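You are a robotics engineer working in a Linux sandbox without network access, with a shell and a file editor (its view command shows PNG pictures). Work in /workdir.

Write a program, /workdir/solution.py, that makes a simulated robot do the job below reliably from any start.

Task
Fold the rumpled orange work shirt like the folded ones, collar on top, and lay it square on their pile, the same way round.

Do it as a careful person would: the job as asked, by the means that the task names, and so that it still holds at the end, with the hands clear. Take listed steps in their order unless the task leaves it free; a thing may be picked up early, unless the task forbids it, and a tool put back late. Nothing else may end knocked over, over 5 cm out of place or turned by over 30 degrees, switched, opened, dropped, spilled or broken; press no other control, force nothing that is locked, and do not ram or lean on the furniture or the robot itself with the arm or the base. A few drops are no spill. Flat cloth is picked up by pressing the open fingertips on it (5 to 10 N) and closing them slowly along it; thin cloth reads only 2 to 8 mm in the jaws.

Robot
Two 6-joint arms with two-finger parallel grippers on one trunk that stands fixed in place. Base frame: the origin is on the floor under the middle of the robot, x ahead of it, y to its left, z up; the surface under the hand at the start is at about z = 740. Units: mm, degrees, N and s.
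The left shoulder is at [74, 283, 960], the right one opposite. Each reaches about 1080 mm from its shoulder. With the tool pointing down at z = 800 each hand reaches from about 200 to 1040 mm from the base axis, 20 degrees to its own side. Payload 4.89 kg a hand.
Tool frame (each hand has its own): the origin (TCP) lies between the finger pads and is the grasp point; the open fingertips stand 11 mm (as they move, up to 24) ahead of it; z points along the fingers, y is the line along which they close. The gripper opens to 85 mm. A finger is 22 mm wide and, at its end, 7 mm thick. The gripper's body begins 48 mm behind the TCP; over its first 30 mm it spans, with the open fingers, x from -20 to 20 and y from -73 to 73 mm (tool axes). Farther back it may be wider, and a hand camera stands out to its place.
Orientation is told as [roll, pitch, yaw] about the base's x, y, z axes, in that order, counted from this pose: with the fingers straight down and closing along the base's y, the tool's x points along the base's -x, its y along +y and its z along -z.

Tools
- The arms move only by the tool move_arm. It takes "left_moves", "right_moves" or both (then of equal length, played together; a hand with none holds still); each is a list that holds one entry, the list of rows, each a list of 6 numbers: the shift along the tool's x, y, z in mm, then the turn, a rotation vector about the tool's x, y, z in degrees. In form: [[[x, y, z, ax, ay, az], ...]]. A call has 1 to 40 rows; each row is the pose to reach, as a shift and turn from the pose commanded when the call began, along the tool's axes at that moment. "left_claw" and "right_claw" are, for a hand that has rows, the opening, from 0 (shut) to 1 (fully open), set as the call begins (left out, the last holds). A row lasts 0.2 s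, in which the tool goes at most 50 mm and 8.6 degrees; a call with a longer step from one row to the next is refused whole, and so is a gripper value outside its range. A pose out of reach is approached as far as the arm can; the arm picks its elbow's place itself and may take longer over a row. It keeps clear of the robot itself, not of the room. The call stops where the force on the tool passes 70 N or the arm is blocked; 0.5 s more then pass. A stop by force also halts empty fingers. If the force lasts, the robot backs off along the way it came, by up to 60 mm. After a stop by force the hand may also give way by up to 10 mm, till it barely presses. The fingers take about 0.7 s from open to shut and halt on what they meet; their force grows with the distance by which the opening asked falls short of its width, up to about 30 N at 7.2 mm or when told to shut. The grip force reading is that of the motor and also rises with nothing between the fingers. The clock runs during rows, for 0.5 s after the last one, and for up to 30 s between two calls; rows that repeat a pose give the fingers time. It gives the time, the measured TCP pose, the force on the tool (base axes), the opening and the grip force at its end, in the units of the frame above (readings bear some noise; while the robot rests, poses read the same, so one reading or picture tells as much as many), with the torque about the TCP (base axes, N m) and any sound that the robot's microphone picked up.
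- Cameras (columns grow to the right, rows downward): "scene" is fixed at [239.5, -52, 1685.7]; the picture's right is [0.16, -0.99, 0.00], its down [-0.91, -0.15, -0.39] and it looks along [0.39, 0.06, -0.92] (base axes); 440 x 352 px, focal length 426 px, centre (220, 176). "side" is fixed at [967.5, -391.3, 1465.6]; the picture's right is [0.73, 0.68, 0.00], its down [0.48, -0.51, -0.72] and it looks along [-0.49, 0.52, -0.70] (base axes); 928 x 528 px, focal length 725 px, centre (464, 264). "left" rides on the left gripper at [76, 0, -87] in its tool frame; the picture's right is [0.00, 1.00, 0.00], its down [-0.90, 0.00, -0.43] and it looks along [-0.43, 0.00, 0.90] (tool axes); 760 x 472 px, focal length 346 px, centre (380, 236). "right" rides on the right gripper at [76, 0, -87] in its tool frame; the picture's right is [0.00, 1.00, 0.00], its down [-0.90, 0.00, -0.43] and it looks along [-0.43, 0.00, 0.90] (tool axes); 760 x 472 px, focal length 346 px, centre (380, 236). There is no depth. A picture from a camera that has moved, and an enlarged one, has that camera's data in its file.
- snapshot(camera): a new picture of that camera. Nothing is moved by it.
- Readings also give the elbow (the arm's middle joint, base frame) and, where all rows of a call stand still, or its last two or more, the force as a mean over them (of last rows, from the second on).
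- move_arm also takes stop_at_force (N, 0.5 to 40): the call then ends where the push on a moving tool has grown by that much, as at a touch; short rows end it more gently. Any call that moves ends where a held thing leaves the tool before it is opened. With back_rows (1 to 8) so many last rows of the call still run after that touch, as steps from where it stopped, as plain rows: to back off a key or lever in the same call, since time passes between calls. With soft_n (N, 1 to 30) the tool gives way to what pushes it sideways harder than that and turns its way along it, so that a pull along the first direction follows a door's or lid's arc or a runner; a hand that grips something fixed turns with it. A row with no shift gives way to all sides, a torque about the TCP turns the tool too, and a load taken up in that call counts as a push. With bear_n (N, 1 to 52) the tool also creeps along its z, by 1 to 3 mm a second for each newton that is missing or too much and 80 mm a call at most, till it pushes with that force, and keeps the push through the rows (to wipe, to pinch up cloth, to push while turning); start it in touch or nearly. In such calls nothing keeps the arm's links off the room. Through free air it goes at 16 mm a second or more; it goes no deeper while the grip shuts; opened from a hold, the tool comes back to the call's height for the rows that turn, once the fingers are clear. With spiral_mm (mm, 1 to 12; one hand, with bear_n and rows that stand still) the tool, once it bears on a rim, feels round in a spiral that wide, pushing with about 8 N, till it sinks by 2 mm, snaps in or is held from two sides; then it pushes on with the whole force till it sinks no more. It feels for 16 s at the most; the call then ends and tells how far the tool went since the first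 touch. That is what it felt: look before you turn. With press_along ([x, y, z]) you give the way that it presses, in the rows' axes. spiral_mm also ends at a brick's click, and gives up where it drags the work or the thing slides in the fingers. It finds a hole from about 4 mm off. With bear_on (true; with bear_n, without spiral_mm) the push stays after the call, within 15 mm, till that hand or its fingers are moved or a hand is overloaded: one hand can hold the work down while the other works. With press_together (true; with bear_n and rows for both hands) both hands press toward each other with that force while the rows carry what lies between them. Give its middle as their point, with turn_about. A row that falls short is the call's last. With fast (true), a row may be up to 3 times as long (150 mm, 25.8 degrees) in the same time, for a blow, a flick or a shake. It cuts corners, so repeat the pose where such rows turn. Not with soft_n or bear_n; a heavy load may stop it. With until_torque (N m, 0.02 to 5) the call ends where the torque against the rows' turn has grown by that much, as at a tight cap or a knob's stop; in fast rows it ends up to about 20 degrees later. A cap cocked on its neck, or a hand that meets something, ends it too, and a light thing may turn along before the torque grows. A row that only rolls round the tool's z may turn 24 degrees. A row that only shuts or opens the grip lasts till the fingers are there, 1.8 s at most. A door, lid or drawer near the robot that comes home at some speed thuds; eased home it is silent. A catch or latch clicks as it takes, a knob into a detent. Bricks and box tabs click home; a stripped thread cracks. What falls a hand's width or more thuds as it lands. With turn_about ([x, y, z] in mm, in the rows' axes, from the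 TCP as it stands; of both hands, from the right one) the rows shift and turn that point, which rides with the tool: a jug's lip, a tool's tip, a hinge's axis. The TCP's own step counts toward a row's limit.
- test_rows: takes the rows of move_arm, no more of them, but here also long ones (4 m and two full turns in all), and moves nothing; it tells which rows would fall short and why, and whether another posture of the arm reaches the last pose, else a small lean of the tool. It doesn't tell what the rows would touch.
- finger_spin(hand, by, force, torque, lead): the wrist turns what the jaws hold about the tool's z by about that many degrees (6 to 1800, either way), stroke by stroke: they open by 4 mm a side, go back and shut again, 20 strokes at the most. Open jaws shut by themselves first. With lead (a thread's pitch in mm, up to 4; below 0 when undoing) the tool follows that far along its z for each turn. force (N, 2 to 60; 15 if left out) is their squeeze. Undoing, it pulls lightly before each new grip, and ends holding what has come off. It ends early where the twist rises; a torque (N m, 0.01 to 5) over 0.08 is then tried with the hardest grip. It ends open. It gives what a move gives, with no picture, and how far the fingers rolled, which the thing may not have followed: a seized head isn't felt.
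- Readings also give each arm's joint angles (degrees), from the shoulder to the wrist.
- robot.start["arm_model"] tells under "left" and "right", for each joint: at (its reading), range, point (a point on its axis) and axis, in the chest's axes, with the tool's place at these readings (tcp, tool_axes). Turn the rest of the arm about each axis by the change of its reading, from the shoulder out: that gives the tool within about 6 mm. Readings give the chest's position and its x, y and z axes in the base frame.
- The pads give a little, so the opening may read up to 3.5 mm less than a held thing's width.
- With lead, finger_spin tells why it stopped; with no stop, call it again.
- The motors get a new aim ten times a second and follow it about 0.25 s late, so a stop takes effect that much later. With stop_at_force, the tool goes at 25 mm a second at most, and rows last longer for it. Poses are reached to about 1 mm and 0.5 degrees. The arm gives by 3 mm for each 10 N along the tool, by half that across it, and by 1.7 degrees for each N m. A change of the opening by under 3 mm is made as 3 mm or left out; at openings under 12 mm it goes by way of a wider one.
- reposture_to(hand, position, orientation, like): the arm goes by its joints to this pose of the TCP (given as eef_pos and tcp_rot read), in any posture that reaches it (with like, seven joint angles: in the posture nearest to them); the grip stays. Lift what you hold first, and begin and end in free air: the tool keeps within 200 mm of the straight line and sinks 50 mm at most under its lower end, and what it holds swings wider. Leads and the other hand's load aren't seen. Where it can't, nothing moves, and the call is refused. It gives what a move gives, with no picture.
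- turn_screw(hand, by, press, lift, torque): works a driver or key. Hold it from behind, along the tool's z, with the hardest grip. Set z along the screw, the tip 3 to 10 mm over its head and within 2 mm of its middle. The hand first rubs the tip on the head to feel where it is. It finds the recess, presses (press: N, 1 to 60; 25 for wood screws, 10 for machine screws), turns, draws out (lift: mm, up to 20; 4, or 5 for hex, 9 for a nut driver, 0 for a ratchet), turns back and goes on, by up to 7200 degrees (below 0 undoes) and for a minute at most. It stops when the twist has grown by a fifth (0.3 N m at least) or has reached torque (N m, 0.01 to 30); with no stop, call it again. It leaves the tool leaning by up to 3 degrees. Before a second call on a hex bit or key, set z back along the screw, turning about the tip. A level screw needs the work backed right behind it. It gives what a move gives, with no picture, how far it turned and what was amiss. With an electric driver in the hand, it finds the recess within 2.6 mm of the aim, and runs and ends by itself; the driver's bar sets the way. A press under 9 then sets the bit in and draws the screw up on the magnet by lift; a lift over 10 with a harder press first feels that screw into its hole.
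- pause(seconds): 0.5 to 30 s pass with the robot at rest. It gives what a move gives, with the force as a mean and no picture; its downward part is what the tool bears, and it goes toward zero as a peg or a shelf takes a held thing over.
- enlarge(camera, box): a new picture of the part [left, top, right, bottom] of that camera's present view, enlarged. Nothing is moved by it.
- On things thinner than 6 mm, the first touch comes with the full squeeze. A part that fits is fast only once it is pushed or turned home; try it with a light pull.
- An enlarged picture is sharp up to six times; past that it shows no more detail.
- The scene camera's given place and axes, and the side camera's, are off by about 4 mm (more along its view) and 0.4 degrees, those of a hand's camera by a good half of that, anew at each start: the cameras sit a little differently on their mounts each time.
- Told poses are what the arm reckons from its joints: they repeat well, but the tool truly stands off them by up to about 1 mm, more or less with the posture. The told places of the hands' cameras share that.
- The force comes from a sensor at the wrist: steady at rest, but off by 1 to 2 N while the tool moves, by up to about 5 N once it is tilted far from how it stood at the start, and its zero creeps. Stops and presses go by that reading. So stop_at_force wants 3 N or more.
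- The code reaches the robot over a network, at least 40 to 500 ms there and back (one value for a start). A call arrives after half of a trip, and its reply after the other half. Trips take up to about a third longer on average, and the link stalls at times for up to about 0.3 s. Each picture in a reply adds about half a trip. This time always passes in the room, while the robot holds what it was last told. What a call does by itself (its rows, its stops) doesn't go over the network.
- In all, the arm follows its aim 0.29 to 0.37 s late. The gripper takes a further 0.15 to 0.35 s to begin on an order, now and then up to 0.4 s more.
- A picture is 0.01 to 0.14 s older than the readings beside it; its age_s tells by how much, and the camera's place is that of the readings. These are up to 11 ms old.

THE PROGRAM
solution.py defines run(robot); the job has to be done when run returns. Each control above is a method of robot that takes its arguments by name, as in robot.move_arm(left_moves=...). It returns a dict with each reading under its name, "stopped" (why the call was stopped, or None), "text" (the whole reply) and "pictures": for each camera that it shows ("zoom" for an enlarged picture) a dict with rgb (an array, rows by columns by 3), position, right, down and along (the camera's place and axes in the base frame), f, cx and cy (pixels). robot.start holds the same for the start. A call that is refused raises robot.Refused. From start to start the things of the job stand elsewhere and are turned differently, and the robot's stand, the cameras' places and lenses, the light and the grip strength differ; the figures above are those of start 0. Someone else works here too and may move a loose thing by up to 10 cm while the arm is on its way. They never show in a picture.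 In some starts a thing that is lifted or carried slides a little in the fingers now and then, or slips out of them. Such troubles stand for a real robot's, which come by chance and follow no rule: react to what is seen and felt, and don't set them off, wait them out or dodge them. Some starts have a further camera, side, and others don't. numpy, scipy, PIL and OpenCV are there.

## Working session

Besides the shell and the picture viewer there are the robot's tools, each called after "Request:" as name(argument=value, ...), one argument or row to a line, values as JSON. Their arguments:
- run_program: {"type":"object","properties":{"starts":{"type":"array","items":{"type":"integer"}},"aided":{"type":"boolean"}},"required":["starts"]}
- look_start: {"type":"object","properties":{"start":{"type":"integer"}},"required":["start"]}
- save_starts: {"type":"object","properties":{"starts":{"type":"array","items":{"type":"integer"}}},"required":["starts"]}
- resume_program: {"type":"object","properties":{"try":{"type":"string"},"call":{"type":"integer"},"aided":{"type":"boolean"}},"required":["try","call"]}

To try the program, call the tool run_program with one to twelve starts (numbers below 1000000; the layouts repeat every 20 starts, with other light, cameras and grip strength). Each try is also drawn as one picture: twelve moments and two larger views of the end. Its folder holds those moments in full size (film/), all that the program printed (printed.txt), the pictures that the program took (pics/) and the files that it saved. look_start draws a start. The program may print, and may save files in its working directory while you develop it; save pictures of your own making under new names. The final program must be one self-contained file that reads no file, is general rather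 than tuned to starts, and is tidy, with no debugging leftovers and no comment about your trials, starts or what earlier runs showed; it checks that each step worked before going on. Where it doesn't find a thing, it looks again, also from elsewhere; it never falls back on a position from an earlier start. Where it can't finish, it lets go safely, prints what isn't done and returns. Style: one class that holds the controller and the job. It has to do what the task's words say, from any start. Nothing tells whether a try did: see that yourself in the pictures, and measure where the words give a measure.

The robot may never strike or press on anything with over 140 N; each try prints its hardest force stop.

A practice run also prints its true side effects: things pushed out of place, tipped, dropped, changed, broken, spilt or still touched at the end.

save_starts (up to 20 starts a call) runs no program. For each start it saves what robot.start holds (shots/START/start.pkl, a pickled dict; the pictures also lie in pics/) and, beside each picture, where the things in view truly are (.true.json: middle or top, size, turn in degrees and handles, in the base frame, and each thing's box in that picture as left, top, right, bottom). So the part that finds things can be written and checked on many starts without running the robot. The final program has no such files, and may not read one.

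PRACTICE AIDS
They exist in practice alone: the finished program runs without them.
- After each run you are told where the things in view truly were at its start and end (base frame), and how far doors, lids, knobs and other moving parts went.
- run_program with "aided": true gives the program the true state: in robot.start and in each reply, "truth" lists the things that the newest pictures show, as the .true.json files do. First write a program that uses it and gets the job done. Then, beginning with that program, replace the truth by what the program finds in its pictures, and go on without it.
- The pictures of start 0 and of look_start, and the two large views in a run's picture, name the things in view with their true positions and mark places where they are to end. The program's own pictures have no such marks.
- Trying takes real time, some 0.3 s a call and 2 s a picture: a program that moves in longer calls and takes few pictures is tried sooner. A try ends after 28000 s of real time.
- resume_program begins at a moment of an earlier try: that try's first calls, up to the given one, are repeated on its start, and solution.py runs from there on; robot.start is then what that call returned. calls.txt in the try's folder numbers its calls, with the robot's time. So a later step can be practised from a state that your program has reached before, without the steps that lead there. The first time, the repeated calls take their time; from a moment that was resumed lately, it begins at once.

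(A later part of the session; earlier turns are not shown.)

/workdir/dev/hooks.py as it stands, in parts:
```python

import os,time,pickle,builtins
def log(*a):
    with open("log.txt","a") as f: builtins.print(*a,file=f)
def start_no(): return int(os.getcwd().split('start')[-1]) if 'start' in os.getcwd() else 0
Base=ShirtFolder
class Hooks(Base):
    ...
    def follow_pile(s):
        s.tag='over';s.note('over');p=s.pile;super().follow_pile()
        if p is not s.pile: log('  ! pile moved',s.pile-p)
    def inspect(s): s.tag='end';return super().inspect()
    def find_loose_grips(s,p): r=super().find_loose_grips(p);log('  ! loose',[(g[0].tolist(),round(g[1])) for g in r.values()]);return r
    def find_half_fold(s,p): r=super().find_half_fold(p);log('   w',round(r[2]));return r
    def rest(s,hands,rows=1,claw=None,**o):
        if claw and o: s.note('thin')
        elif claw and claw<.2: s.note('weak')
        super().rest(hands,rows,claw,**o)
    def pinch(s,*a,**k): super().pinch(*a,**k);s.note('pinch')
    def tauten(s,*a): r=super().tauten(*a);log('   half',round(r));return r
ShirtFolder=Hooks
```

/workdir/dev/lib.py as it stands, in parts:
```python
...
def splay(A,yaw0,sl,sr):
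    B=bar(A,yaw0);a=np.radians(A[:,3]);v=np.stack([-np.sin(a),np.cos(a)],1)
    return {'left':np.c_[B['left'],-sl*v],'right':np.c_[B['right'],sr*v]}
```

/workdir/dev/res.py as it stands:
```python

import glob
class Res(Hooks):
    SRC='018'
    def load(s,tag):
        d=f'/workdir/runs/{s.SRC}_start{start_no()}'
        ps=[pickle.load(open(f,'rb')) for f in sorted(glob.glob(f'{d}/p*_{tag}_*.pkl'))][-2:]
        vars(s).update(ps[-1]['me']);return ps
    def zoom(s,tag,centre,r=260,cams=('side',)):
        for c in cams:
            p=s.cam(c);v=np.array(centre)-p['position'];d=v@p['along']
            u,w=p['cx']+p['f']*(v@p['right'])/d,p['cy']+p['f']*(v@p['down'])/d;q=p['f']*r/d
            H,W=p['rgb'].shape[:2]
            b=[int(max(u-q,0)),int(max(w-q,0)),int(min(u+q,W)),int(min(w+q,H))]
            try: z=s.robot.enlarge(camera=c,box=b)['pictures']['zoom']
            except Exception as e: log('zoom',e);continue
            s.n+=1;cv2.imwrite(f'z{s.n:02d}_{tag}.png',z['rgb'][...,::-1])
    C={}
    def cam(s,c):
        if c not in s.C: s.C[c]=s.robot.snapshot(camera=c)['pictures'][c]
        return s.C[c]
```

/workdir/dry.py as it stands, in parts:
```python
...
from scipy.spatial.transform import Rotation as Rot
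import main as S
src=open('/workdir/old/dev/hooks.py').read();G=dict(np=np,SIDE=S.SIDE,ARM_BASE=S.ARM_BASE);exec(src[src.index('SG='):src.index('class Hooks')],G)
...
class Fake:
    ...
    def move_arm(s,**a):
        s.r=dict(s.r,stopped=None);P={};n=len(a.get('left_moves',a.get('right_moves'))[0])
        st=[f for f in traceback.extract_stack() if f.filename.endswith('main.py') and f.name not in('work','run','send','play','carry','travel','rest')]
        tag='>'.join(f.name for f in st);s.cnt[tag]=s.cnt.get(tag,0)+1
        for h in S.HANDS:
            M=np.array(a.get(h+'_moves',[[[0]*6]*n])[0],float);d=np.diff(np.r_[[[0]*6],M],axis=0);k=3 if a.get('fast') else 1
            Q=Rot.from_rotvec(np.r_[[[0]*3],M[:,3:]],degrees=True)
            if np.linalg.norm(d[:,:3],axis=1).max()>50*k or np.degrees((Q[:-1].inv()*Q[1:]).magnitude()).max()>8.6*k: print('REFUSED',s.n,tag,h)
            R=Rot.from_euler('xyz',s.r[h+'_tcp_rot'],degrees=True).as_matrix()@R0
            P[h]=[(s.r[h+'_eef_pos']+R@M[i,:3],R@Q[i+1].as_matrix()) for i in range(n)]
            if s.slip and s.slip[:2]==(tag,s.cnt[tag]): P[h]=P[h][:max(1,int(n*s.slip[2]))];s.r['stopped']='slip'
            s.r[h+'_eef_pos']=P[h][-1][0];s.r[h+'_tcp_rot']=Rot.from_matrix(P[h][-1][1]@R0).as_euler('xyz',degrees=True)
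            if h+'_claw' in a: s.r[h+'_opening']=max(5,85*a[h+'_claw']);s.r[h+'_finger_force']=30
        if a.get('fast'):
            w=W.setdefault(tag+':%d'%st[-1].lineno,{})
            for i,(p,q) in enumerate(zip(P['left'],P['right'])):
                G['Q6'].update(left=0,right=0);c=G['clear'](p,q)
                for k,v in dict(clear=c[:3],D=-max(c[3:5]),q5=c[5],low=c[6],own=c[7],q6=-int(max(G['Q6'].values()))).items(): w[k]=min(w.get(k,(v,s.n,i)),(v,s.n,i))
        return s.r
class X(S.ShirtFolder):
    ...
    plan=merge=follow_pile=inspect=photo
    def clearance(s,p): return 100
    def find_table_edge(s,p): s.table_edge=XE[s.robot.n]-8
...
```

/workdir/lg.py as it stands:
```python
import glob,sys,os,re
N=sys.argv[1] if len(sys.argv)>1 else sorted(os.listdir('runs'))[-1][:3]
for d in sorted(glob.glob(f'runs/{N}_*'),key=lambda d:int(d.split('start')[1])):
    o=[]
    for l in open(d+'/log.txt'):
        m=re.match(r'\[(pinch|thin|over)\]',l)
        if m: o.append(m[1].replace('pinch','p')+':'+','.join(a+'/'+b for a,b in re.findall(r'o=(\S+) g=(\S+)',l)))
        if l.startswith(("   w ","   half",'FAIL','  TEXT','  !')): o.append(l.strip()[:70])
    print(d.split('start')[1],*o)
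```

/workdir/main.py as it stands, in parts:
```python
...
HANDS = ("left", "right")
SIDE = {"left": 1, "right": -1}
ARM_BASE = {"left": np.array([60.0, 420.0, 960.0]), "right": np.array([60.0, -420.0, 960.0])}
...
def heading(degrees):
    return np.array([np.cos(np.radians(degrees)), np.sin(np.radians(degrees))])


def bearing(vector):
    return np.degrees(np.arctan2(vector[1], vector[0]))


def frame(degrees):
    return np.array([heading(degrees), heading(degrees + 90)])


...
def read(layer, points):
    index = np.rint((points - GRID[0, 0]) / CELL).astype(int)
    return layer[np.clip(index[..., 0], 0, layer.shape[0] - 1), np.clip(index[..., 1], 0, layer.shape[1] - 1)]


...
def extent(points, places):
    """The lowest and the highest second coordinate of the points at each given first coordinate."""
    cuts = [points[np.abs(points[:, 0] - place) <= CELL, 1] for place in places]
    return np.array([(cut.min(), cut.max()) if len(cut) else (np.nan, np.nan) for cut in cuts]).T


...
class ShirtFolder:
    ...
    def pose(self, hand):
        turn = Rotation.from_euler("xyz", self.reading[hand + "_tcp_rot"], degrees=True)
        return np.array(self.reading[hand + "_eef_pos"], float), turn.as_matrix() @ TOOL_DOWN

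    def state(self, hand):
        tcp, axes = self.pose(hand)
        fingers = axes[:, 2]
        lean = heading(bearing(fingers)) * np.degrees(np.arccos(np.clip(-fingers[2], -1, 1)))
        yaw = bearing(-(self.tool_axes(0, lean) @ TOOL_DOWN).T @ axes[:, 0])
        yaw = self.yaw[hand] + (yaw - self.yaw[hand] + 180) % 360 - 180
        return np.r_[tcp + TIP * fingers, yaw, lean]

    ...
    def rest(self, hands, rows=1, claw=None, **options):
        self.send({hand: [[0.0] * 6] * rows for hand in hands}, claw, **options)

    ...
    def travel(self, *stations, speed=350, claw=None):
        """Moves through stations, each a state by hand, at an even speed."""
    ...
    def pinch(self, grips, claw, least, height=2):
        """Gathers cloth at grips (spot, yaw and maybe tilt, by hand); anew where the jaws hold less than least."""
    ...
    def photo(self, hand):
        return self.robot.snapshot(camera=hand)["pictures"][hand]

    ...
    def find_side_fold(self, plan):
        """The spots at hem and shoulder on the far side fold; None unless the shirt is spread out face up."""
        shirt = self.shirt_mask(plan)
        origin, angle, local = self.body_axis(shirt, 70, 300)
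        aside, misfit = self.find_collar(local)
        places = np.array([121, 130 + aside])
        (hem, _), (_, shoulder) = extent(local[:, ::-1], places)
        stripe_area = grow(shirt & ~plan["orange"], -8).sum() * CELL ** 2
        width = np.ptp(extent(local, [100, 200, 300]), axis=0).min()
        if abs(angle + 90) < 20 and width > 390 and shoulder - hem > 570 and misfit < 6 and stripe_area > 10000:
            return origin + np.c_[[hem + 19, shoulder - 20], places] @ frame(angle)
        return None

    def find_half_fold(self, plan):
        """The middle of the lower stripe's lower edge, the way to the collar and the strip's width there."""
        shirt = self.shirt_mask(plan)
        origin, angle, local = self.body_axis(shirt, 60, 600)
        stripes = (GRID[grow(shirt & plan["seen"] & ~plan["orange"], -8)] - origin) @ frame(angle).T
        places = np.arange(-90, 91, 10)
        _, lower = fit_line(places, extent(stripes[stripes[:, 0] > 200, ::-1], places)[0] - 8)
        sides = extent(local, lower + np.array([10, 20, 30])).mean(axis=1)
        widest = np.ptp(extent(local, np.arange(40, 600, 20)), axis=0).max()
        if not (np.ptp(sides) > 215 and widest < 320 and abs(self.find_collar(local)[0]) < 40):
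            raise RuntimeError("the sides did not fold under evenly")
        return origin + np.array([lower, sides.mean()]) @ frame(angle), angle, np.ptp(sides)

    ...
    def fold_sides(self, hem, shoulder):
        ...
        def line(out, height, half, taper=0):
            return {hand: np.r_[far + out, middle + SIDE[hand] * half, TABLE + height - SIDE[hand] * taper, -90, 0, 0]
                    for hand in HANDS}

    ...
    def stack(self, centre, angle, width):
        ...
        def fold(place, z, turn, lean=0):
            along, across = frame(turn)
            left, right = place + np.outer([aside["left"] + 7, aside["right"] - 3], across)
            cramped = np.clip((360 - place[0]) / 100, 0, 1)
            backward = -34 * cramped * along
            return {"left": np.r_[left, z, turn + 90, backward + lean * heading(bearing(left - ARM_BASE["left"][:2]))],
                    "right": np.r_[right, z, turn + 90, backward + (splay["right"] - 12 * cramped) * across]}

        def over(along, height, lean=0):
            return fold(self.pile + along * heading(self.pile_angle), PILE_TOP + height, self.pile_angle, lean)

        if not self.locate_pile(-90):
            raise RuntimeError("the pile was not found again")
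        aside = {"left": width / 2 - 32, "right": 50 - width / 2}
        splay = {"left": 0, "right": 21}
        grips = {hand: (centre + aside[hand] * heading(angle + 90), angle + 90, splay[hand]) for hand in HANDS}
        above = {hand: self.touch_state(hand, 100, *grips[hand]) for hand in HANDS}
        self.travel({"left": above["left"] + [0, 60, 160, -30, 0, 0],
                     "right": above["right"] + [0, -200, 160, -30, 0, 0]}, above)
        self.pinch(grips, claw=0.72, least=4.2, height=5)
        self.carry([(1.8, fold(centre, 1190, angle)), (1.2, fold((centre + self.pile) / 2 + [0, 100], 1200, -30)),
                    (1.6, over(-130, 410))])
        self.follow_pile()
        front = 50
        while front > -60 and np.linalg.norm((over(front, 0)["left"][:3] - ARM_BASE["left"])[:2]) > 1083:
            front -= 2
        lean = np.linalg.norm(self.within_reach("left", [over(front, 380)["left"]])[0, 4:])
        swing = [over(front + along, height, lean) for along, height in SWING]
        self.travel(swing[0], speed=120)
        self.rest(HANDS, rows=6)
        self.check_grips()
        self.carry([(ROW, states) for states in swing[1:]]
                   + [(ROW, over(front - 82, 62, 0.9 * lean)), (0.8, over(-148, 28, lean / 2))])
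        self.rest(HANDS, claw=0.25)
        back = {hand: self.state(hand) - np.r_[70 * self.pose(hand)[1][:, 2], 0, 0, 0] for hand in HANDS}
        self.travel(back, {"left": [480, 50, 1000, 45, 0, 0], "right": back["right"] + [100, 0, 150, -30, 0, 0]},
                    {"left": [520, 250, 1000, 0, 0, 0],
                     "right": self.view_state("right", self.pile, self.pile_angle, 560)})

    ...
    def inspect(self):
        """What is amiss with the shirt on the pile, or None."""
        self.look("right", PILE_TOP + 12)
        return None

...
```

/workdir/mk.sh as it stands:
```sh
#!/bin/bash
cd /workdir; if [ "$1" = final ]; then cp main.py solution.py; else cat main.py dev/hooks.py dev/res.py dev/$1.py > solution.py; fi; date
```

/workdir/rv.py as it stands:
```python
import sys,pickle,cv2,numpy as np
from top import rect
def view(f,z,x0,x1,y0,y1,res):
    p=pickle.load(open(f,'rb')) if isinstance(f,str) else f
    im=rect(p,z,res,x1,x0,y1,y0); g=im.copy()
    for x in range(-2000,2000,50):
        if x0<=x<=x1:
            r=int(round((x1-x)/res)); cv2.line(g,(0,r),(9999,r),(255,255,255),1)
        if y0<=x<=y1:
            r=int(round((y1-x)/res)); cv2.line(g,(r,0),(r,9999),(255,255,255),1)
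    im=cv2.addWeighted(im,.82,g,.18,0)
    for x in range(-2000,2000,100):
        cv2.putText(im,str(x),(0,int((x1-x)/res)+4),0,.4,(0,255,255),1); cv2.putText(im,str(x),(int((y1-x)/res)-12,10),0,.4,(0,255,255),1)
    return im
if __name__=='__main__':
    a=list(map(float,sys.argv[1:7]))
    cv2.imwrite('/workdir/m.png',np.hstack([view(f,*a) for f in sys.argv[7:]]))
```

View /workdir/m.png

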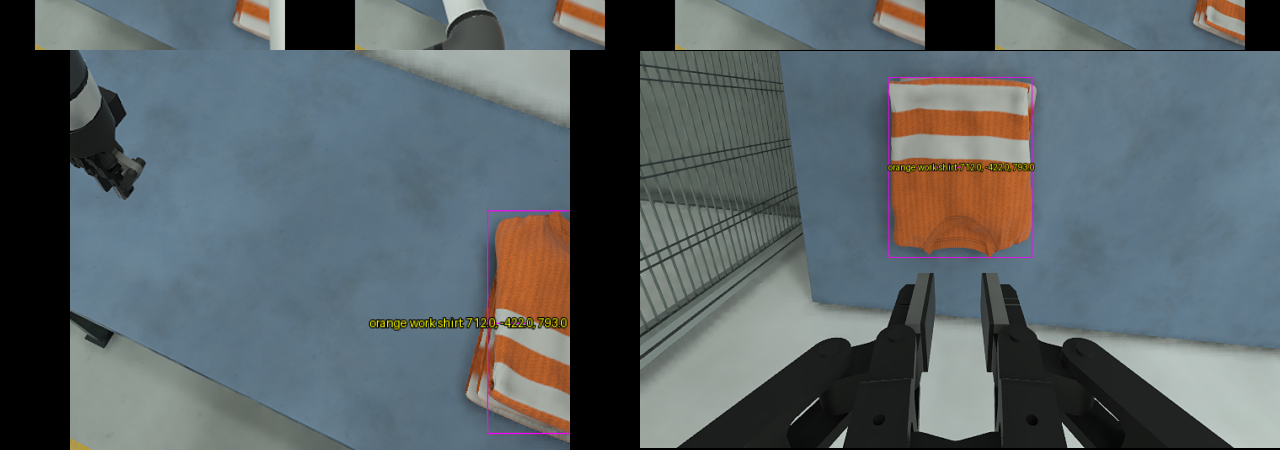

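```bash
cd /workdir && python3 - <<'E'
s=open('main.py').read()
def rep(a,b):
    global s
    assert s.count(a)==1,a
    s=s.replace(a,b)
rep("places = np.array([121, 130 + aside])","places = np.array([128, 121 + aside])")
rep("TABLE + height - SIDE[hand] * taper","TABLE + height + SIDE[hand] * taper")
rep("sides = extent(local, lower + np.array([10, 20, 30])).mean(axis=1)","sides = extent(local, lower - np.array([10, 20, 30])).mean(axis=1)")
rep("np.array([lower, sides.mean()])","np.array([lower - 10, sides.mean()])")
rep('"""The middle of the lower stripe\'s lower edge, the way','"""The middle of the half fold (just below the stripes), the way')
rep("""            left, right = place + np.outer([aside["left"] + 7, aside["right"] - 3], across)
            cramped = np.clip((360 - place[0]) / 100, 0, 1)
            backward = -34 * cramped * along
            return {"left": np.r_[left, z, turn + 90, backward + lean * heading(bearing(left - ARM_BASE["left"][:2]))],
                    "right": np.r_[right, z, turn + 90, backward + (splay["right"] - 12 * cramped) * across]}
""","""            left, right = place + np.outer([held[hand] + 9 * SIDE[hand] for hand in HANDS], across)
            cramped = np.clip((360 - place[0]) / 100, 0, 1)
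            backward = -34 * cramped * along
            return {"left": np.r_[left, z, turn + 90, backward + lean * heading(bearing(left - ARM_BASE["left"][:2]))],
                    "right": np.r_[right, z, turn + 90, backward + (splay["right"] - 12 * cramped) * across]}
""")
rep("""        aside = {"left": width / 2 - 32, "right": 50 - width / 2}""","""        aside = {"left": width / 2 - 44, "right": 66 - width / 2}""")
rep("""        self.pinch(grips, claw=0.72, least=4.2, height=5)
""","""        self.pinch(grips, claw=0.72, least=4.2, height=5)
        held = {hand: (self.state(hand)[:2] - centre) @ heading(angle + 90) for hand in HANDS}
""")
rep("over(-148, 28, lean / 2)","over(-153, 28, lean / 2)")
open('main.py','w').write(s)
E
cat > mk.py <<'E'
# builds solution.py from main.py, dev hooks and dev/<name>.py, whose "#SUB old ==> new" lines patch main.py
import sys
s=open('/workdir/main.py').read()
if sys.argv[1]!='final':
    g=open(f'/workdir/dev/{sys.argv[1]}.py').read()
    for l in g.split('\n'):
        if l.startswith('#SUB '):
            a,b=l[5:].split(' ==> ');assert s.count(a)==1,(s.count(a),a);s=s.replace(a,b)
    open('/workdir/variant.py','w').write(s+'\nimport os\ndef start_no(): return int(os.environ.get("N",0))\nlog=lambda *a:0\n'+g.split('#HOOKS')[0])
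    s+=open('/workdir/dev/hooks.py').read()+g
else: open('/workdir/variant.py','w').write(s)
compile(s,'s','exec');open('/workdir/solution.py','w').write(s)
E
printf '#!/bin/bash\ncd /workdir; python3 mk.py $1; date\n' > mk.sh
sed -i "s/^import main as S/import variant as S/;s/endswith('main.py')/endswith('variant.py')/" dry.py
python3 - <<'E'
s=open('/workdir/dev/hooks.py').read()
s=s.replace("""    def inspect(s): s.tag='end';return super().inspect()
""","""    def inspect(s): s.tag='end';return super().inspect()
    def pull(s):
        w=(s.state('left')-s.state('right'))[:2];return round(np.array(s.reading['right_wrist_force'])[:2]@w/np.linalg.norm(w),1)
    def profile(s):
        s.tag='prof';a,c=frame(s.pile_angle);p=s.pile+400*c
        s.travel({'left':np.r_[p,900,s.pile_angle+90,-40*c]},{'left':np.r_[p,800,s.pile_angle+90,-78*c]});s.photo('left')
        s.travel({'left':np.r_[p,950,s.pile_angle+90,-20*c]})
""").replace("""        super().rest(hands,rows,claw,**o)
""","""        super().rest(hands,rows,claw,**o)
        if rows==6: log('  ! pull',s.pull0,s.pull(),'lean',s.state('left')[4:].round())
""").replace("s.tag='over';","s.tag='over';s.pull0=s.pull();")
open('/workdir/dev/hooks.py','w').write(s)
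E
cat > dev/g4.py <<'E'

#SUB width / 2 - 44, "right": 66 - width / 2 ==> width / 2 - V[1], "right": V[2] - width / 2
#SUB splay = {"left": 0, "right": 21} ==> splay = {"left": V[0], "right": 21}
V=[(0,44,66),(-35,55,60),(-35,40,45)][start_no()//20%3]
#HOOKS
class X(Hooks):
    def work(s): r=super().work();s.profile();return r
ShirtFolder=X
E
./mk.sh g4; for N in 0 20; do N=$N python3 dry.py "range(20)"; done; grep -n "press = " main.py
```

```text
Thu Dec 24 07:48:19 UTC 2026
stack:601 {'clear': ((32, 'cam', 'tool'), 0, 11)}
stack>pinch:258 {'clear': ((32, 'cam', 'tool'), 0, 0)}
stack>pinch:259 {'clear': ((32, 'cam', 'tool'), 0, 0)}
stack:605 {'clear': ((13, 'cam', 'tool'), 3, 10)}
stack:616 {'D': (-812, 7, 5)}
stack:601 {'clear': ((26, 'elbow', 'w2'), 1, 11)}
stack>pinch:258 {'clear': ((44, 'elbow', 'w2'), 4, 0)}
stack:605 {'clear': ((3, 'cam', 'tool'), 3, 11)}
stack:616 {'D': (-813, 7, 5)}
260:            press = {"bear_n": 5.5, "press_along": (-self.pose(next(iter(grips)))[1][2]).tolist()}
```

```bash
cd /workdir && python3 - <<'E'
s=open('main.py').read()
def rep(a,b):
    global s
    assert s.count(a)==1,a
    s=s.replace(a,b)
rep("""            press = {"bear_n": 5.5, "press_along": (-self.pose(next(iter(grips)))[1][2]).tolist()}
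""","""            downward = -sum(self.pose(hand)[1][2] for hand in grips)
            press = {"bear_n": 5.5, "press_along": (downward / np.linalg.norm(downward)).tolist()}
""")
rep('"right": 21}','"right": 27}')
rep('- 12 * cramped','- 18 * cramped')
open('main.py','w').write(s)
E
sed -i 's/"right": 21}/"right": 27}/g' dev/g4.py
sed -i 's/    def clearance(s,p): return 100/    def clearance(s,p):\n        c=super().clearance(p) if os.environ.get("C") else 100\n        if c<20: print("  own clearance",s.robot.n,round(c))\n        return c/' dry.py
./mk.sh g4; for N in 0 20; do C=1 N=$N python3 dry.py "range(20)"; done
```

```text
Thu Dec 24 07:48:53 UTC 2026
stack:602 {'clear': ((42, 'cam', 'tool'), 0, 11)}
stack>pinch:258 {'clear': ((42, 'cam', 'tool'), 0, 0)}
stack>pinch:259 {'clear': ((42, 'cam', 'tool'), 0, 0)}
stack:606 {'clear': ((22, 'cam', 'tool'), 3, 10)}
stack:617 {'D': (-812, 7, 5)}
  own clearance 1 17
  own clearance 1 17
  own clearance 3 14
  own clearance 3 12
  own clearance 3 18
  own clearance 4 17
  own clearance 4 15
  own clearance 10 17
  own clearance 10 17
  own clearance 10 18
  own clearance 19 14
  own clearance 19 14
  own clearance 19 20
stack:602 {'clear': ((18, 'elbow', 'w2'), 1, 11)}
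stack>pinch:258 {'clear': ((37, 'elbow', 'w2'), 4, 0)}
stack:606 {'clear': ((12, 'cam', 'tool'), 3, 11)}
stack:617 {'D': (-813, 7, 5)}
```

Request:
run_program(
  starts=[127,128,132,136,147,148,152,156,167,168,172,176],
)

```text
start 127: the program ran to its end; ended at 107 s after 56 calls; force stops 0; side effects: none; picture: runs/020_start127/film.png
truly, at the start (base frame, mm): orange work shirt middle [607.0, -21.0, 759.0], its own corners (two of the hem, then the upper outer ends) [[895.0, 227.0, 742.0], [837.0, -260.0, 742.0], [542.0, -169.0, 741.0], [419.0, 157.0, 741.0]], the middle of its top edge [460.0, -164.0, 747.0], 52% lying open; folded work shirt middle [702.0, -536.0, 769.0], turned -78.0 degrees; folded work shirt middle [704.0, -526.0, 749.0], turned -81.0 degrees
truly, at the end (base frame, mm): orange work shirt middle [687.0, -538.0, 792.0], its own corners (two of the hem, then the upper outer ends) [[811.0, -431.0, 784.0], [826.0, -590.0, 792.0], [785.0, -546.0, 795.0], [786.0, -572.0, 806.0]], the middle of its top edge [866.0, -504.0, 781.0], 28% lying open; folded work shirt middle [704.0, -526.0, 749.0], turned -81.0 degrees; folded work shirt middle [702.0, -536.0, 769.0], turned -78.0 degrees
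Not done: the shirt is not folded on the pile: stopped in row 12 (left hand): the arm was blocked (forearm on something outside); the commanded pose is now the measured one

start 128: the program ran to its end; ended at 151 s after 59 calls; force stops 0; side effects: none; picture: runs/020_start128/film.png
truly, at the start (base frame, mm): orange work shirt middle [592.0, 70.0, 759.0], its own corners (two of the hem, then the upper outer ends) [[910.0, 278.0, 742.0], [790.0, -198.0, 742.0], [509.0, -69.0, 741.0], [429.0, 270.0, 741.0]], the middle of its top edge [428.0, -53.0, 746.0], 52% lying open; folded work shirt middle [656.0, -427.0, 769.0], turned -75.0 degrees; folded work shirt middle [657.0, -420.0, 749.0], turned -78.0 degrees
truly, at the end (base frame, mm): orange work shirt middle [646.0, -430.0, 793.0], its own corners (two of the hem, then the upper outer ends) [[748.0, -302.0, 790.0], [797.0, -513.0, 792.0], [747.0, -429.0, 785.0], [748.0, -385.0, 795.0]], the middle of its top edge [819.0, -382.0, 781.0], 29% lying open; folded work shirt middle [657.0, -420.0, 749.0], turned -78.0 degrees; folded work shirt middle [656.0, -427.0, 769.0], turned -75.0 degrees
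Not done: the shirt is not folded on the pile: stopped in row 12 (left hand): the arm was blocked (forearm on something outside); the commanded pose is now the measured one

start 132: the program ran to its end; ended at 124 s after 61 calls; force stops 0; side effects: none; picture: runs/020_start132/film.png
truly, at the start (base frame, mm): orange work shirt middle [613.0, 48.0, 759.0], its own corners (two of the hem, then the upper outer ends) [[825.0, 363.0, 742.0], [899.0, -122.0, 742.0], [590.0, -113.0, 741.0], [385.0, 169.0, 741.0]], the middle of its top edge [510.0, -129.0, 747.0], 52% lying open; folded work shirt middle [629.0, -480.0, 769.0], turned -74.0 degrees; folded work shirt middle [629.0, -474.0, 749.0], turned -77.0 degrees
truly, at the end (base frame, mm): orange work shirt middle [611.0, -480.0, 793.0], its own corners (two of the hem, then the upper outer ends) [[728.0, -391.0, 786.0], [766.0, -512.0, 785.0], [702.0, -459.0, 790.0], [725.0, -476.0, 796.0]], the middle of its top edge [781.0, -428.0, 781.0], 27% lying open; folded work shirt middle [629.0, -474.0, 749.0], turned -77.0 degrees; folded work shirt middle [629.0, -480.0, 769.0], turned -74.0 degrees
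Not done: the shirt is not folded on the pile: stopped in row 12 (left hand): the arm was blocked (forearm on something outside); the commanded pose is now the measured one

start 136: the program ran to its end; ended at 132 s after 63 calls; force stops 0; side effects: none; picture: runs/020_start136/film.png
truly, at the start (base frame, mm): orange work shirt middle [603.0, -23.0, 759.0], its own corners (two of the hem, then the upper outer ends) [[883.0, 234.0, 742.0], [841.0, -254.0, 742.0], [543.0, -173.0, 741.0], [409.0, 149.0, 741.0]], the middle of its top edge [461.0, -170.0, 747.0], 52% lying open; folded work shirt middle [645.0, -483.0, 769.0], turned -99.0 degrees; folded work shirt middle [649.0, -480.0, 749.0], turned -102.0 degrees
truly, at the end (base frame, mm): orange work shirt middle [636.0, -474.0, 792.0], its own corners (two of the hem, then the upper outer ends) [[770.0, -367.0, 795.0], [738.0, -591.0, 795.0], [733.0, -490.0, 784.0], [735.0, -515.0, 793.0]], the middle of its top edge [817.0, -508.0, 781.0], 28% lying open
The shirt lies folded on the pile.

start 147: the program ran to its end; ended at 225 s after 98 calls; force stops 0; side effects: none; picture: runs/020_start147/film.png
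truly, at the start (base frame, mm): orange work shirt middle [607.0, -21.0, 759.0], its own corners (two of the hem, then the upper outer ends) [[895.0, 227.0, 742.0], [837.0, -260.0, 742.0], [542.0, -169.0, 741.0], [419.0, 157.0, 741.0]], the middle of its top edge [460.0, -164.0, 747.0], 52% lying open
truly, at the end (base frame, mm): orange work shirt middle [712.0, 173.0, 762.0], its own corners (two of the hem, then the upper outer ends) [[885.0, 10.0, 744.0], [650.0, 96.0, 748.0], [637.0, 103.0, 741.0], [762.0, 150.0, 773.0]], the middle of its top edge [576.0, 261.0, 767.0], 26% lying open
Laying the shirt down to look again: stopped in row 1 (left hand): the arm was blocked (arm near the other arm); the commanded pose is now the measured one
Laying the shirt down to look again: a pinch caught no cloth
Laying the shirt down to look again: the arms would come too close to each other
Not done: the shirt is not folded on the pile: the arms would come too close to each other

start 148: the program ran to its end; ended at 143 s after 59 calls; force stops 0; side effects: none; picture: runs/020_start148/film.png
truly, at the start (base frame, mm): orange work shirt middle [592.0, 70.0, 759.0], its own corners (two of the hem, then the upper outer ends) [[910.0, 278.0, 742.0], [790.0, -198.0, 742.0], [509.0, -69.0, 741.0], [429.0, 270.0, 741.0]], the middle of its top edge [428.0, -53.0, 746.0], 52% lying open; folded work shirt middle [656.0, -427.0, 769.0], turned -75.0 degrees; folded work shirt middle [657.0, -420.0, 749.0], turned -78.0 degrees
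truly, at the end (base frame, mm): orange work shirt middle [647.0, -428.0, 793.0], its own corners (two of the hem, then the upper outer ends) [[766.0, -311.0, 789.0], [785.0, -458.0, 786.0], [739.0, -404.0, 792.0], [757.0, -388.0, 792.0]], the middle of its top edge [823.0, -389.0, 781.0], 28% lying open; folded work shirt middle [657.0, -420.0, 749.0], turned -78.0 degrees; folded work shirt middle [656.0, -427.0, 769.0], turned -75.0 degrees
Not done: the shirt is not folded on the pile: stopped in row 12 (left hand): the arm was blocked (forearm on something outside); the commanded pose is now the measured one

start 152: the program ran to its end; ended at 128 s after 58 calls; force stops 0; side effects: none; picture: runs/020_start152/film.png
truly, at the start (base frame, mm): orange work shirt middle [613.0, 48.0, 759.0], its own corners (two of the hem, then the upper outer ends) [[825.0, 363.0, 742.0], [899.0, -122.0, 742.0], [590.0, -113.0, 741.0], [385.0, 169.0, 741.0]], the middle of its top edge [510.0, -129.0, 747.0], 52% lying open; folded work shirt middle [629.0, -480.0, 769.0], turned -74.0 degrees; folded work shirt middle [629.0, -474.0, 749.0], turned -77.0 degrees
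truly, at the end (base frame, mm): orange work shirt middle [619.0, -485.0, 793.0], its own corners (two of the hem, then the upper outer ends) [[723.0, -360.0, 791.0], [785.0, -568.0, 787.0], [718.0, -479.0, 788.0], [728.0, -451.0, 798.0]], the middle of its top edge [789.0, -432.0, 781.0], 29% lying open; folded work shirt middle [629.0, -474.0, 749.0], turned -77.0 degrees; folded work shirt middle [629.0, -480.0, 769.0], turned -74.0 degrees
Not done: the shirt is not folded on the pile: stopped in row 12 (left hand): the arm was blocked (forearm on something outside); the commanded pose is now the measured one

start 156: the program ran to its end; ended at 249 s after 126 calls; force stops 0; side effects: none; picture: runs/020_start156/film.png
truly, at the start (base frame, mm): orange work shirt middle [603.0, -22.0, 759.0], its own corners (two of the hem, then the upper outer ends) [[883.0, 235.0, 742.0], [841.0, -254.0, 742.0], [543.0, -173.0, 741.0], [409.0, 149.0, 741.0]], the middle of its top edge [461.0, -170.0, 747.0], 52% lying open; folded work shirt middle [645.0, -482.0, 769.0], turned -99.0 degrees; folded work shirt middle [650.0, -480.0, 749.0], turned -102.0 degrees
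truly, at the end (base frame, mm): orange work shirt middle [715.0, 257.0, 755.0], its own corners (two of the hem, then the upper outer ends) [[906.0, 37.0, 744.0], [722.0, 21.0, 742.0], [461.0, 239.0, 747.0], [780.0, 220.0, 753.0]], the middle of its top edge [611.0, 349.0, 746.0], 41% lying open
Laying the shirt down to look again: stopped in row 2 (left hand): the arm was blocked (arm near the other arm); the commanded pose is now the measured one
Laying the shirt down to look again: a pinch caught no cloth
Laying the shirt down to look again: the arms would come too close to each other
Laying the shirt down to look again: the arms would come too close to each other
Laying the shirt down to look again: the arms would come too close to each other
Not done: the shirt lies on the table, not folded

start 167: the program ran to its end; ended at 144 s after 79 calls; force stops 0; side effects: none; picture: runs/020_start167/film.png
truly, at the start (base frame, mm): orange work shirt middle [607.0, -21.0, 759.0], its own corners (two of the hem, then the upper outer ends) [[895.0, 227.0, 742.0], [837.0, -260.0, 742.0], [542.0, -169.0, 741.0], [419.0, 157.0, 741.0]], the middle of its top edge [460.0, -164.0, 747.0], 52% lying open; folded work shirt middle [702.0, -536.0, 769.0], turned -78.0 degrees; folded work shirt middle [704.0, -526.0, 749.0], turned -81.0 degrees
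truly, at the end (base frame, mm): orange work shirt middle [716.0, 167.0, 769.0], its own corners (two of the hem, then the upper outer ends) [[853.0, 92.0, 775.0], [684.0, 96.0, 741.0], [673.0, 158.0, 741.0], [767.0, 161.0, 769.0]], the middle of its top edge [580.0, 246.0, 743.0], 22% lying open
Laying the shirt down to look again: the arms would come too close to each other
Laying the shirt down to look again: the arms would come too close to each other
Not done: the shirt is not folded on the pile: the arms would come too close to each other

start 168: the program ran to its end; ended at 283 s after 153 calls; force stops 0; side effects: work shirt is still touched; picture: runs/020_start168/film.png
truly, at the start (base frame, mm): orange work shirt middle [592.0, 70.0, 759.0], its own corners (two of the hem, then the upper outer ends) [[910.0, 278.0, 742.0], [790.0, -198.0, 742.0], [509.0, -69.0, 741.0], [429.0, 270.0, 741.0]], the middle of its top edge [428.0, -53.0, 746.0], 52% lying open; folded work shirt middle [656.0, -427.0, 769.0], turned -75.0 degrees; folded work shirt middle [657.0, -420.0, 749.0], turned -78.0 degrees
truly, at the end (base frame, mm): orange work shirt middle [663.0, 294.0, 747.0], its own corners (two of the hem, then the upper outer ends) [[400.0, 515.0, 746.0], [330.0, 166.0, 730.0], [736.0, -81.0, 743.0], [854.0, 556.0, 742.0]], the middle of its top edge [882.0, 226.0, 763.0], 79% lying open; folded work shirt middle [657.0, -420.0, 749.0], turned -78.0 degrees; folded work shirt middle [656.0, -427.0, 769.0], turned -75.0 degrees
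Laying the shirt down to look again: a pinch caught no cloth
Laying the shirt down to look again: the arms would come too close to each other
Laying the shirt down to look again: the arms would come too close to each other
Laying the shirt down to look again: the arms would come too close to each other
Laying the shirt down to look again: the arms would come too close to each other
Not done: the shirt is not folded on the pile: stopped in row 19 (left hand): the arm was blocked; the commanded pose is now the measured one

start 172: the program ran to its end; ended at 127 s after 56 calls; force stops 0; side effects: none; picture: runs/020_start172/film.png
truly, at the start (base frame, mm): orange work shirt middle [613.0, 48.0, 759.0], its own corners (two of the hem, then the upper outer ends) [[825.0, 363.0, 742.0], [899.0, -121.0, 742.0], [590.0, -113.0, 741.0], [385.0, 169.0, 741.0]], the middle of its top edge [510.0, -129.0, 747.0], 52% lying open; folded work shirt middle [629.0, -479.0, 769.0], turned -74.0 degrees; folded work shirt middle [629.0, -473.0, 749.0], turned -77.0 degrees
truly, at the end (base frame, mm): orange work shirt middle [619.0, -481.0, 792.0], its own corners (two of the hem, then the upper outer ends) [[720.0, -341.0, 791.0], [768.0, -526.0, 799.0], [721.0, -448.0, 785.0], [719.0, -441.0, 796.0]], the middle of its top edge [795.0, -436.0, 781.0], 30% lying open; folded work shirt middle [629.0, -473.0, 749.0], turned -77.0 degrees; folded work shirt middle [629.0, -479.0, 769.0], turned -74.0 degrees
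Not done: the shirt is not folded on the pile: stopped in row 12 (left hand): the arm was blocked (forearm on something outside); the commanded pose is now the measured one

start 176: the program ran to its end; ended at 277 s after 128 calls; force stops 0; side effects: none; picture: runs/020_start176/film.png
truly, at the start (base frame, mm): orange work shirt middle [603.0, -22.0, 759.0], its own corners (two of the hem, then the upper outer ends) [[883.0, 235.0, 742.0], [841.0, -254.0, 742.0], [543.0, -173.0, 741.0], [409.0, 149.0, 741.0]], the middle of its top edge [461.0, -170.0, 747.0], 52% lying open; folded work shirt middle [645.0, -482.0, 769.0], turned -99.0 degrees; folded work shirt middle [650.0, -480.0, 749.0], turned -102.0 degrees
truly, at the end (base frame, mm): orange work shirt middle [722.0, 223.0, 758.0], its own corners (two of the hem, then the upper outer ends) [[902.0, -3.0, 742.0], [727.0, 31.0, 742.0], [517.0, 223.0, 766.0], [784.0, 224.0, 761.0]], the middle of its top edge [659.0, 272.0, 745.0], 36% lying open
Laying the shirt down to look again: the arms would come too close to each other
Laying the shirt down to look again: a pinch caught no cloth
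Laying the shirt down to look again: a pinch caught no cloth
Laying the shirt down to look again: a pinch caught no cloth
Laying the shirt down to look again: the arms would come too close to each other
Not done: the shirt lies on the table, not folded
```

```bash
cd /workdir; python3 lg.py | sed 's/half [0-9]*//g'; python3 ms.py; python3 all.py - end 4 400
```

```text
127 p:4.1/29,3.3/28  p:7.0/21,4.4/29  w 251 p:6.3/20,7.0/19 over:5.9/19,5.2/29 ! pull 6.7 4.4 lean [ 38. -60.]
128 p:3.1/44,3.6/44  p:6.0/19,3.6/27  w 251 p:4.3/44,4.3/44 over:4.3/44,4.3/44 ! pull 4.7 6.6 lean [ 22. -33.]
132 p:3.7/12,3.7/14  p:6.8/14,3.7/35  w 246 p:6.5/23,5.4/24 over:6.1/22,5.4/22 ! pull 4.6 6.0 lean [ 23. -39.]
136 p:3.5/26,3.5/21  p:4.4/26,4.0/26  w 246 p:7.7/18,7.3/13 over:6.4/16,6.4/13 ! pull 5.3 6.1 lean [ 33. -50.]
147 p:5.3/13,3.6/20  p:4.8/21,4.1/21  w 246 ! loose [([782.0, 48.0], -51), ([596.0, -100.0], -51)] thin:2.4/11,4.1/20 p:4.3/21,3.6/21  ! loose [([872.0, 68.0], -104), ([642.0, 124.0], -104)] ! loose [([868.0, 72.0], -103), ([640.0, 124.0], -103)] p:4.3/21,2.9/14
148 p:3.2/31,4.0/31  p:4.8/31,3.6/23  w 243 p:6.8/18,8.0/11 over:6.1/17,6.8/8 ! pull 3.6 3.7 lean [ 25. -38.]
152 p:3.1/26,4.0/26  p:6.5/18,3.6/25  w 249 p:6.0/13,4.8/26 over:5.2/25,4.8/26 ! pull 2.1 4.2 lean [ 25. -43.]
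156 p:3.6/36,3.6/22  p:7.6/12,3.6/36  w 248 ! loose [([792.0, 82.0], -51), ([590.0, -80.0], -51)] p:4.3/36,4.0/36  ! loose [([900.0, 64.0], -94), ([668.0, 80.0], -94)] ! loose [([892.0, 60.0], -97), ([660.0, 90.0], -97)] thin:3.2/36,2.2/32 thin:3.2/36,2.5/26 p:3.2/36,3.2/36 ! loose [([894.0, 58.0], -101), ([668.0, 102.0], -101)] p:3.2/36,3.6/36 ! loose [([894.0, 60.0], -102), ([668.0, 106.0], -102)] p:2.9/36,3.6/36
167 p:4.7/19,4.7/12  p:7.5/11,3.9/20  w 254 ! loose [([790.0, 46.0], -56), ([590.0, -88.0], -56)] p:7.3/13,3.6/20  ! loose [([870.0, 68.0], -104), ([644.0, 124.0], -104)] thin:6.8/18,2.1/16 p:6.8/17,3.1/20
168 p:4.3/25,4.0/25  p:4.0/25,3.6/25  w 250 ! loose [([738.0, 50.0], -57), ([540.0, -80.0], -57)] p:6.8/12,4.7/24  ! loose [([810.0, 98.0], -99), ([576.0, 136.0], -99)] p:4.0/25,2.9/25  ! loose [([724.0, 140.0], -89), ([390.0, 136.0], -89)] p:3.6/24,3.6/25  p:4.7/25,4.3/25  ! loose [([830.0, 40.0], -104), ([384.0, 152.0], -104)] ! loose [([834.0, 46.0], -103), ([384.0, 152.0], -103)] ! loose [([828.0, 38.0], -104), ([374.0, 154.0], -104)] ! loose [([832.0, 44.0], -104), ([392.0, 150.0], -104)]
172 p:3.5/11,4.0/34  p:5.5/21,3.5/33  w 241 p:6.8/27,8.0/13 over:6.0/25,6.8/8 ! pull 2.2 3.2 lean [ 24. -40.]
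176 p:3.2/24,3.6/24  p:6.8/17,4.8/24  w 252 ! loose [([784.0, 44.0], -59), ([576.0, -82.0], -59)] p:5.2/14,3.2/24  ! loose [([870.0, 28.0], -103), ([640.0, 82.0], -103)] ! loose [([870.0, 20.0], -104), ([642.0, 78.0], -104)] thin:3.6/24,0.8/23 ! loose [([880.0, 52.0], -93), ([650.0, 64.0], -93)] ! loose [([880.0, 22.0], -101), ([654.0, 66.0], -101)] thin:3.6/15,2.0/24 thin:3.6/15,2.4/24 p:3.6/15,1.2/23
 127 len 666 w  258  254  252  246  250 collar   4 | L  134  135  139  144  143 R  130  131  133  136  133 | max 144 137 far 187
 128 len 680 w  266  258  252  250  248 collar   2 | L  136  141  145  145  138 R  129  137  142  141  144 | max 145 145 far 185
 132 len 673 w  244  244  246  248  250 collar   8 | L  132  131  134  135  131 R  132  132  135  136  136 | max 135 137 far 178
 136 len 646 w  256  246  246  244  244 collar  -2 | L  133  138  145  153  152 R  130  130  133  133  131 | max 154 134 far 182
 147 len 682 w  258  248  246  240  238 collar  -2
 148 len 685 w  252  250  244  244  246 collar  -2 | L  135  133  143  149  149 R  132  135  136  139  136 | max 150 139 far 186
 152 len 660 w  246  246  248  244  246 collar   6 | L  137  136  143  149  147 R  132  140  147  155  140 | max 150 155 far 185
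 156 len 663 w  244  244  246  246  246 collar  -4
 167 len 681 w  252  250  254  244  246 collar   4
 168 len 661 w  250  250  250  244  246 collar   2
 172 len 670 w  250  242  240  244  244 collar   4 | L  137  143  148  153  156 R  130  138  141  147  150 | max 156 150 far 185
 176 len 670 w  252  252  252  252  252 collar   8
```

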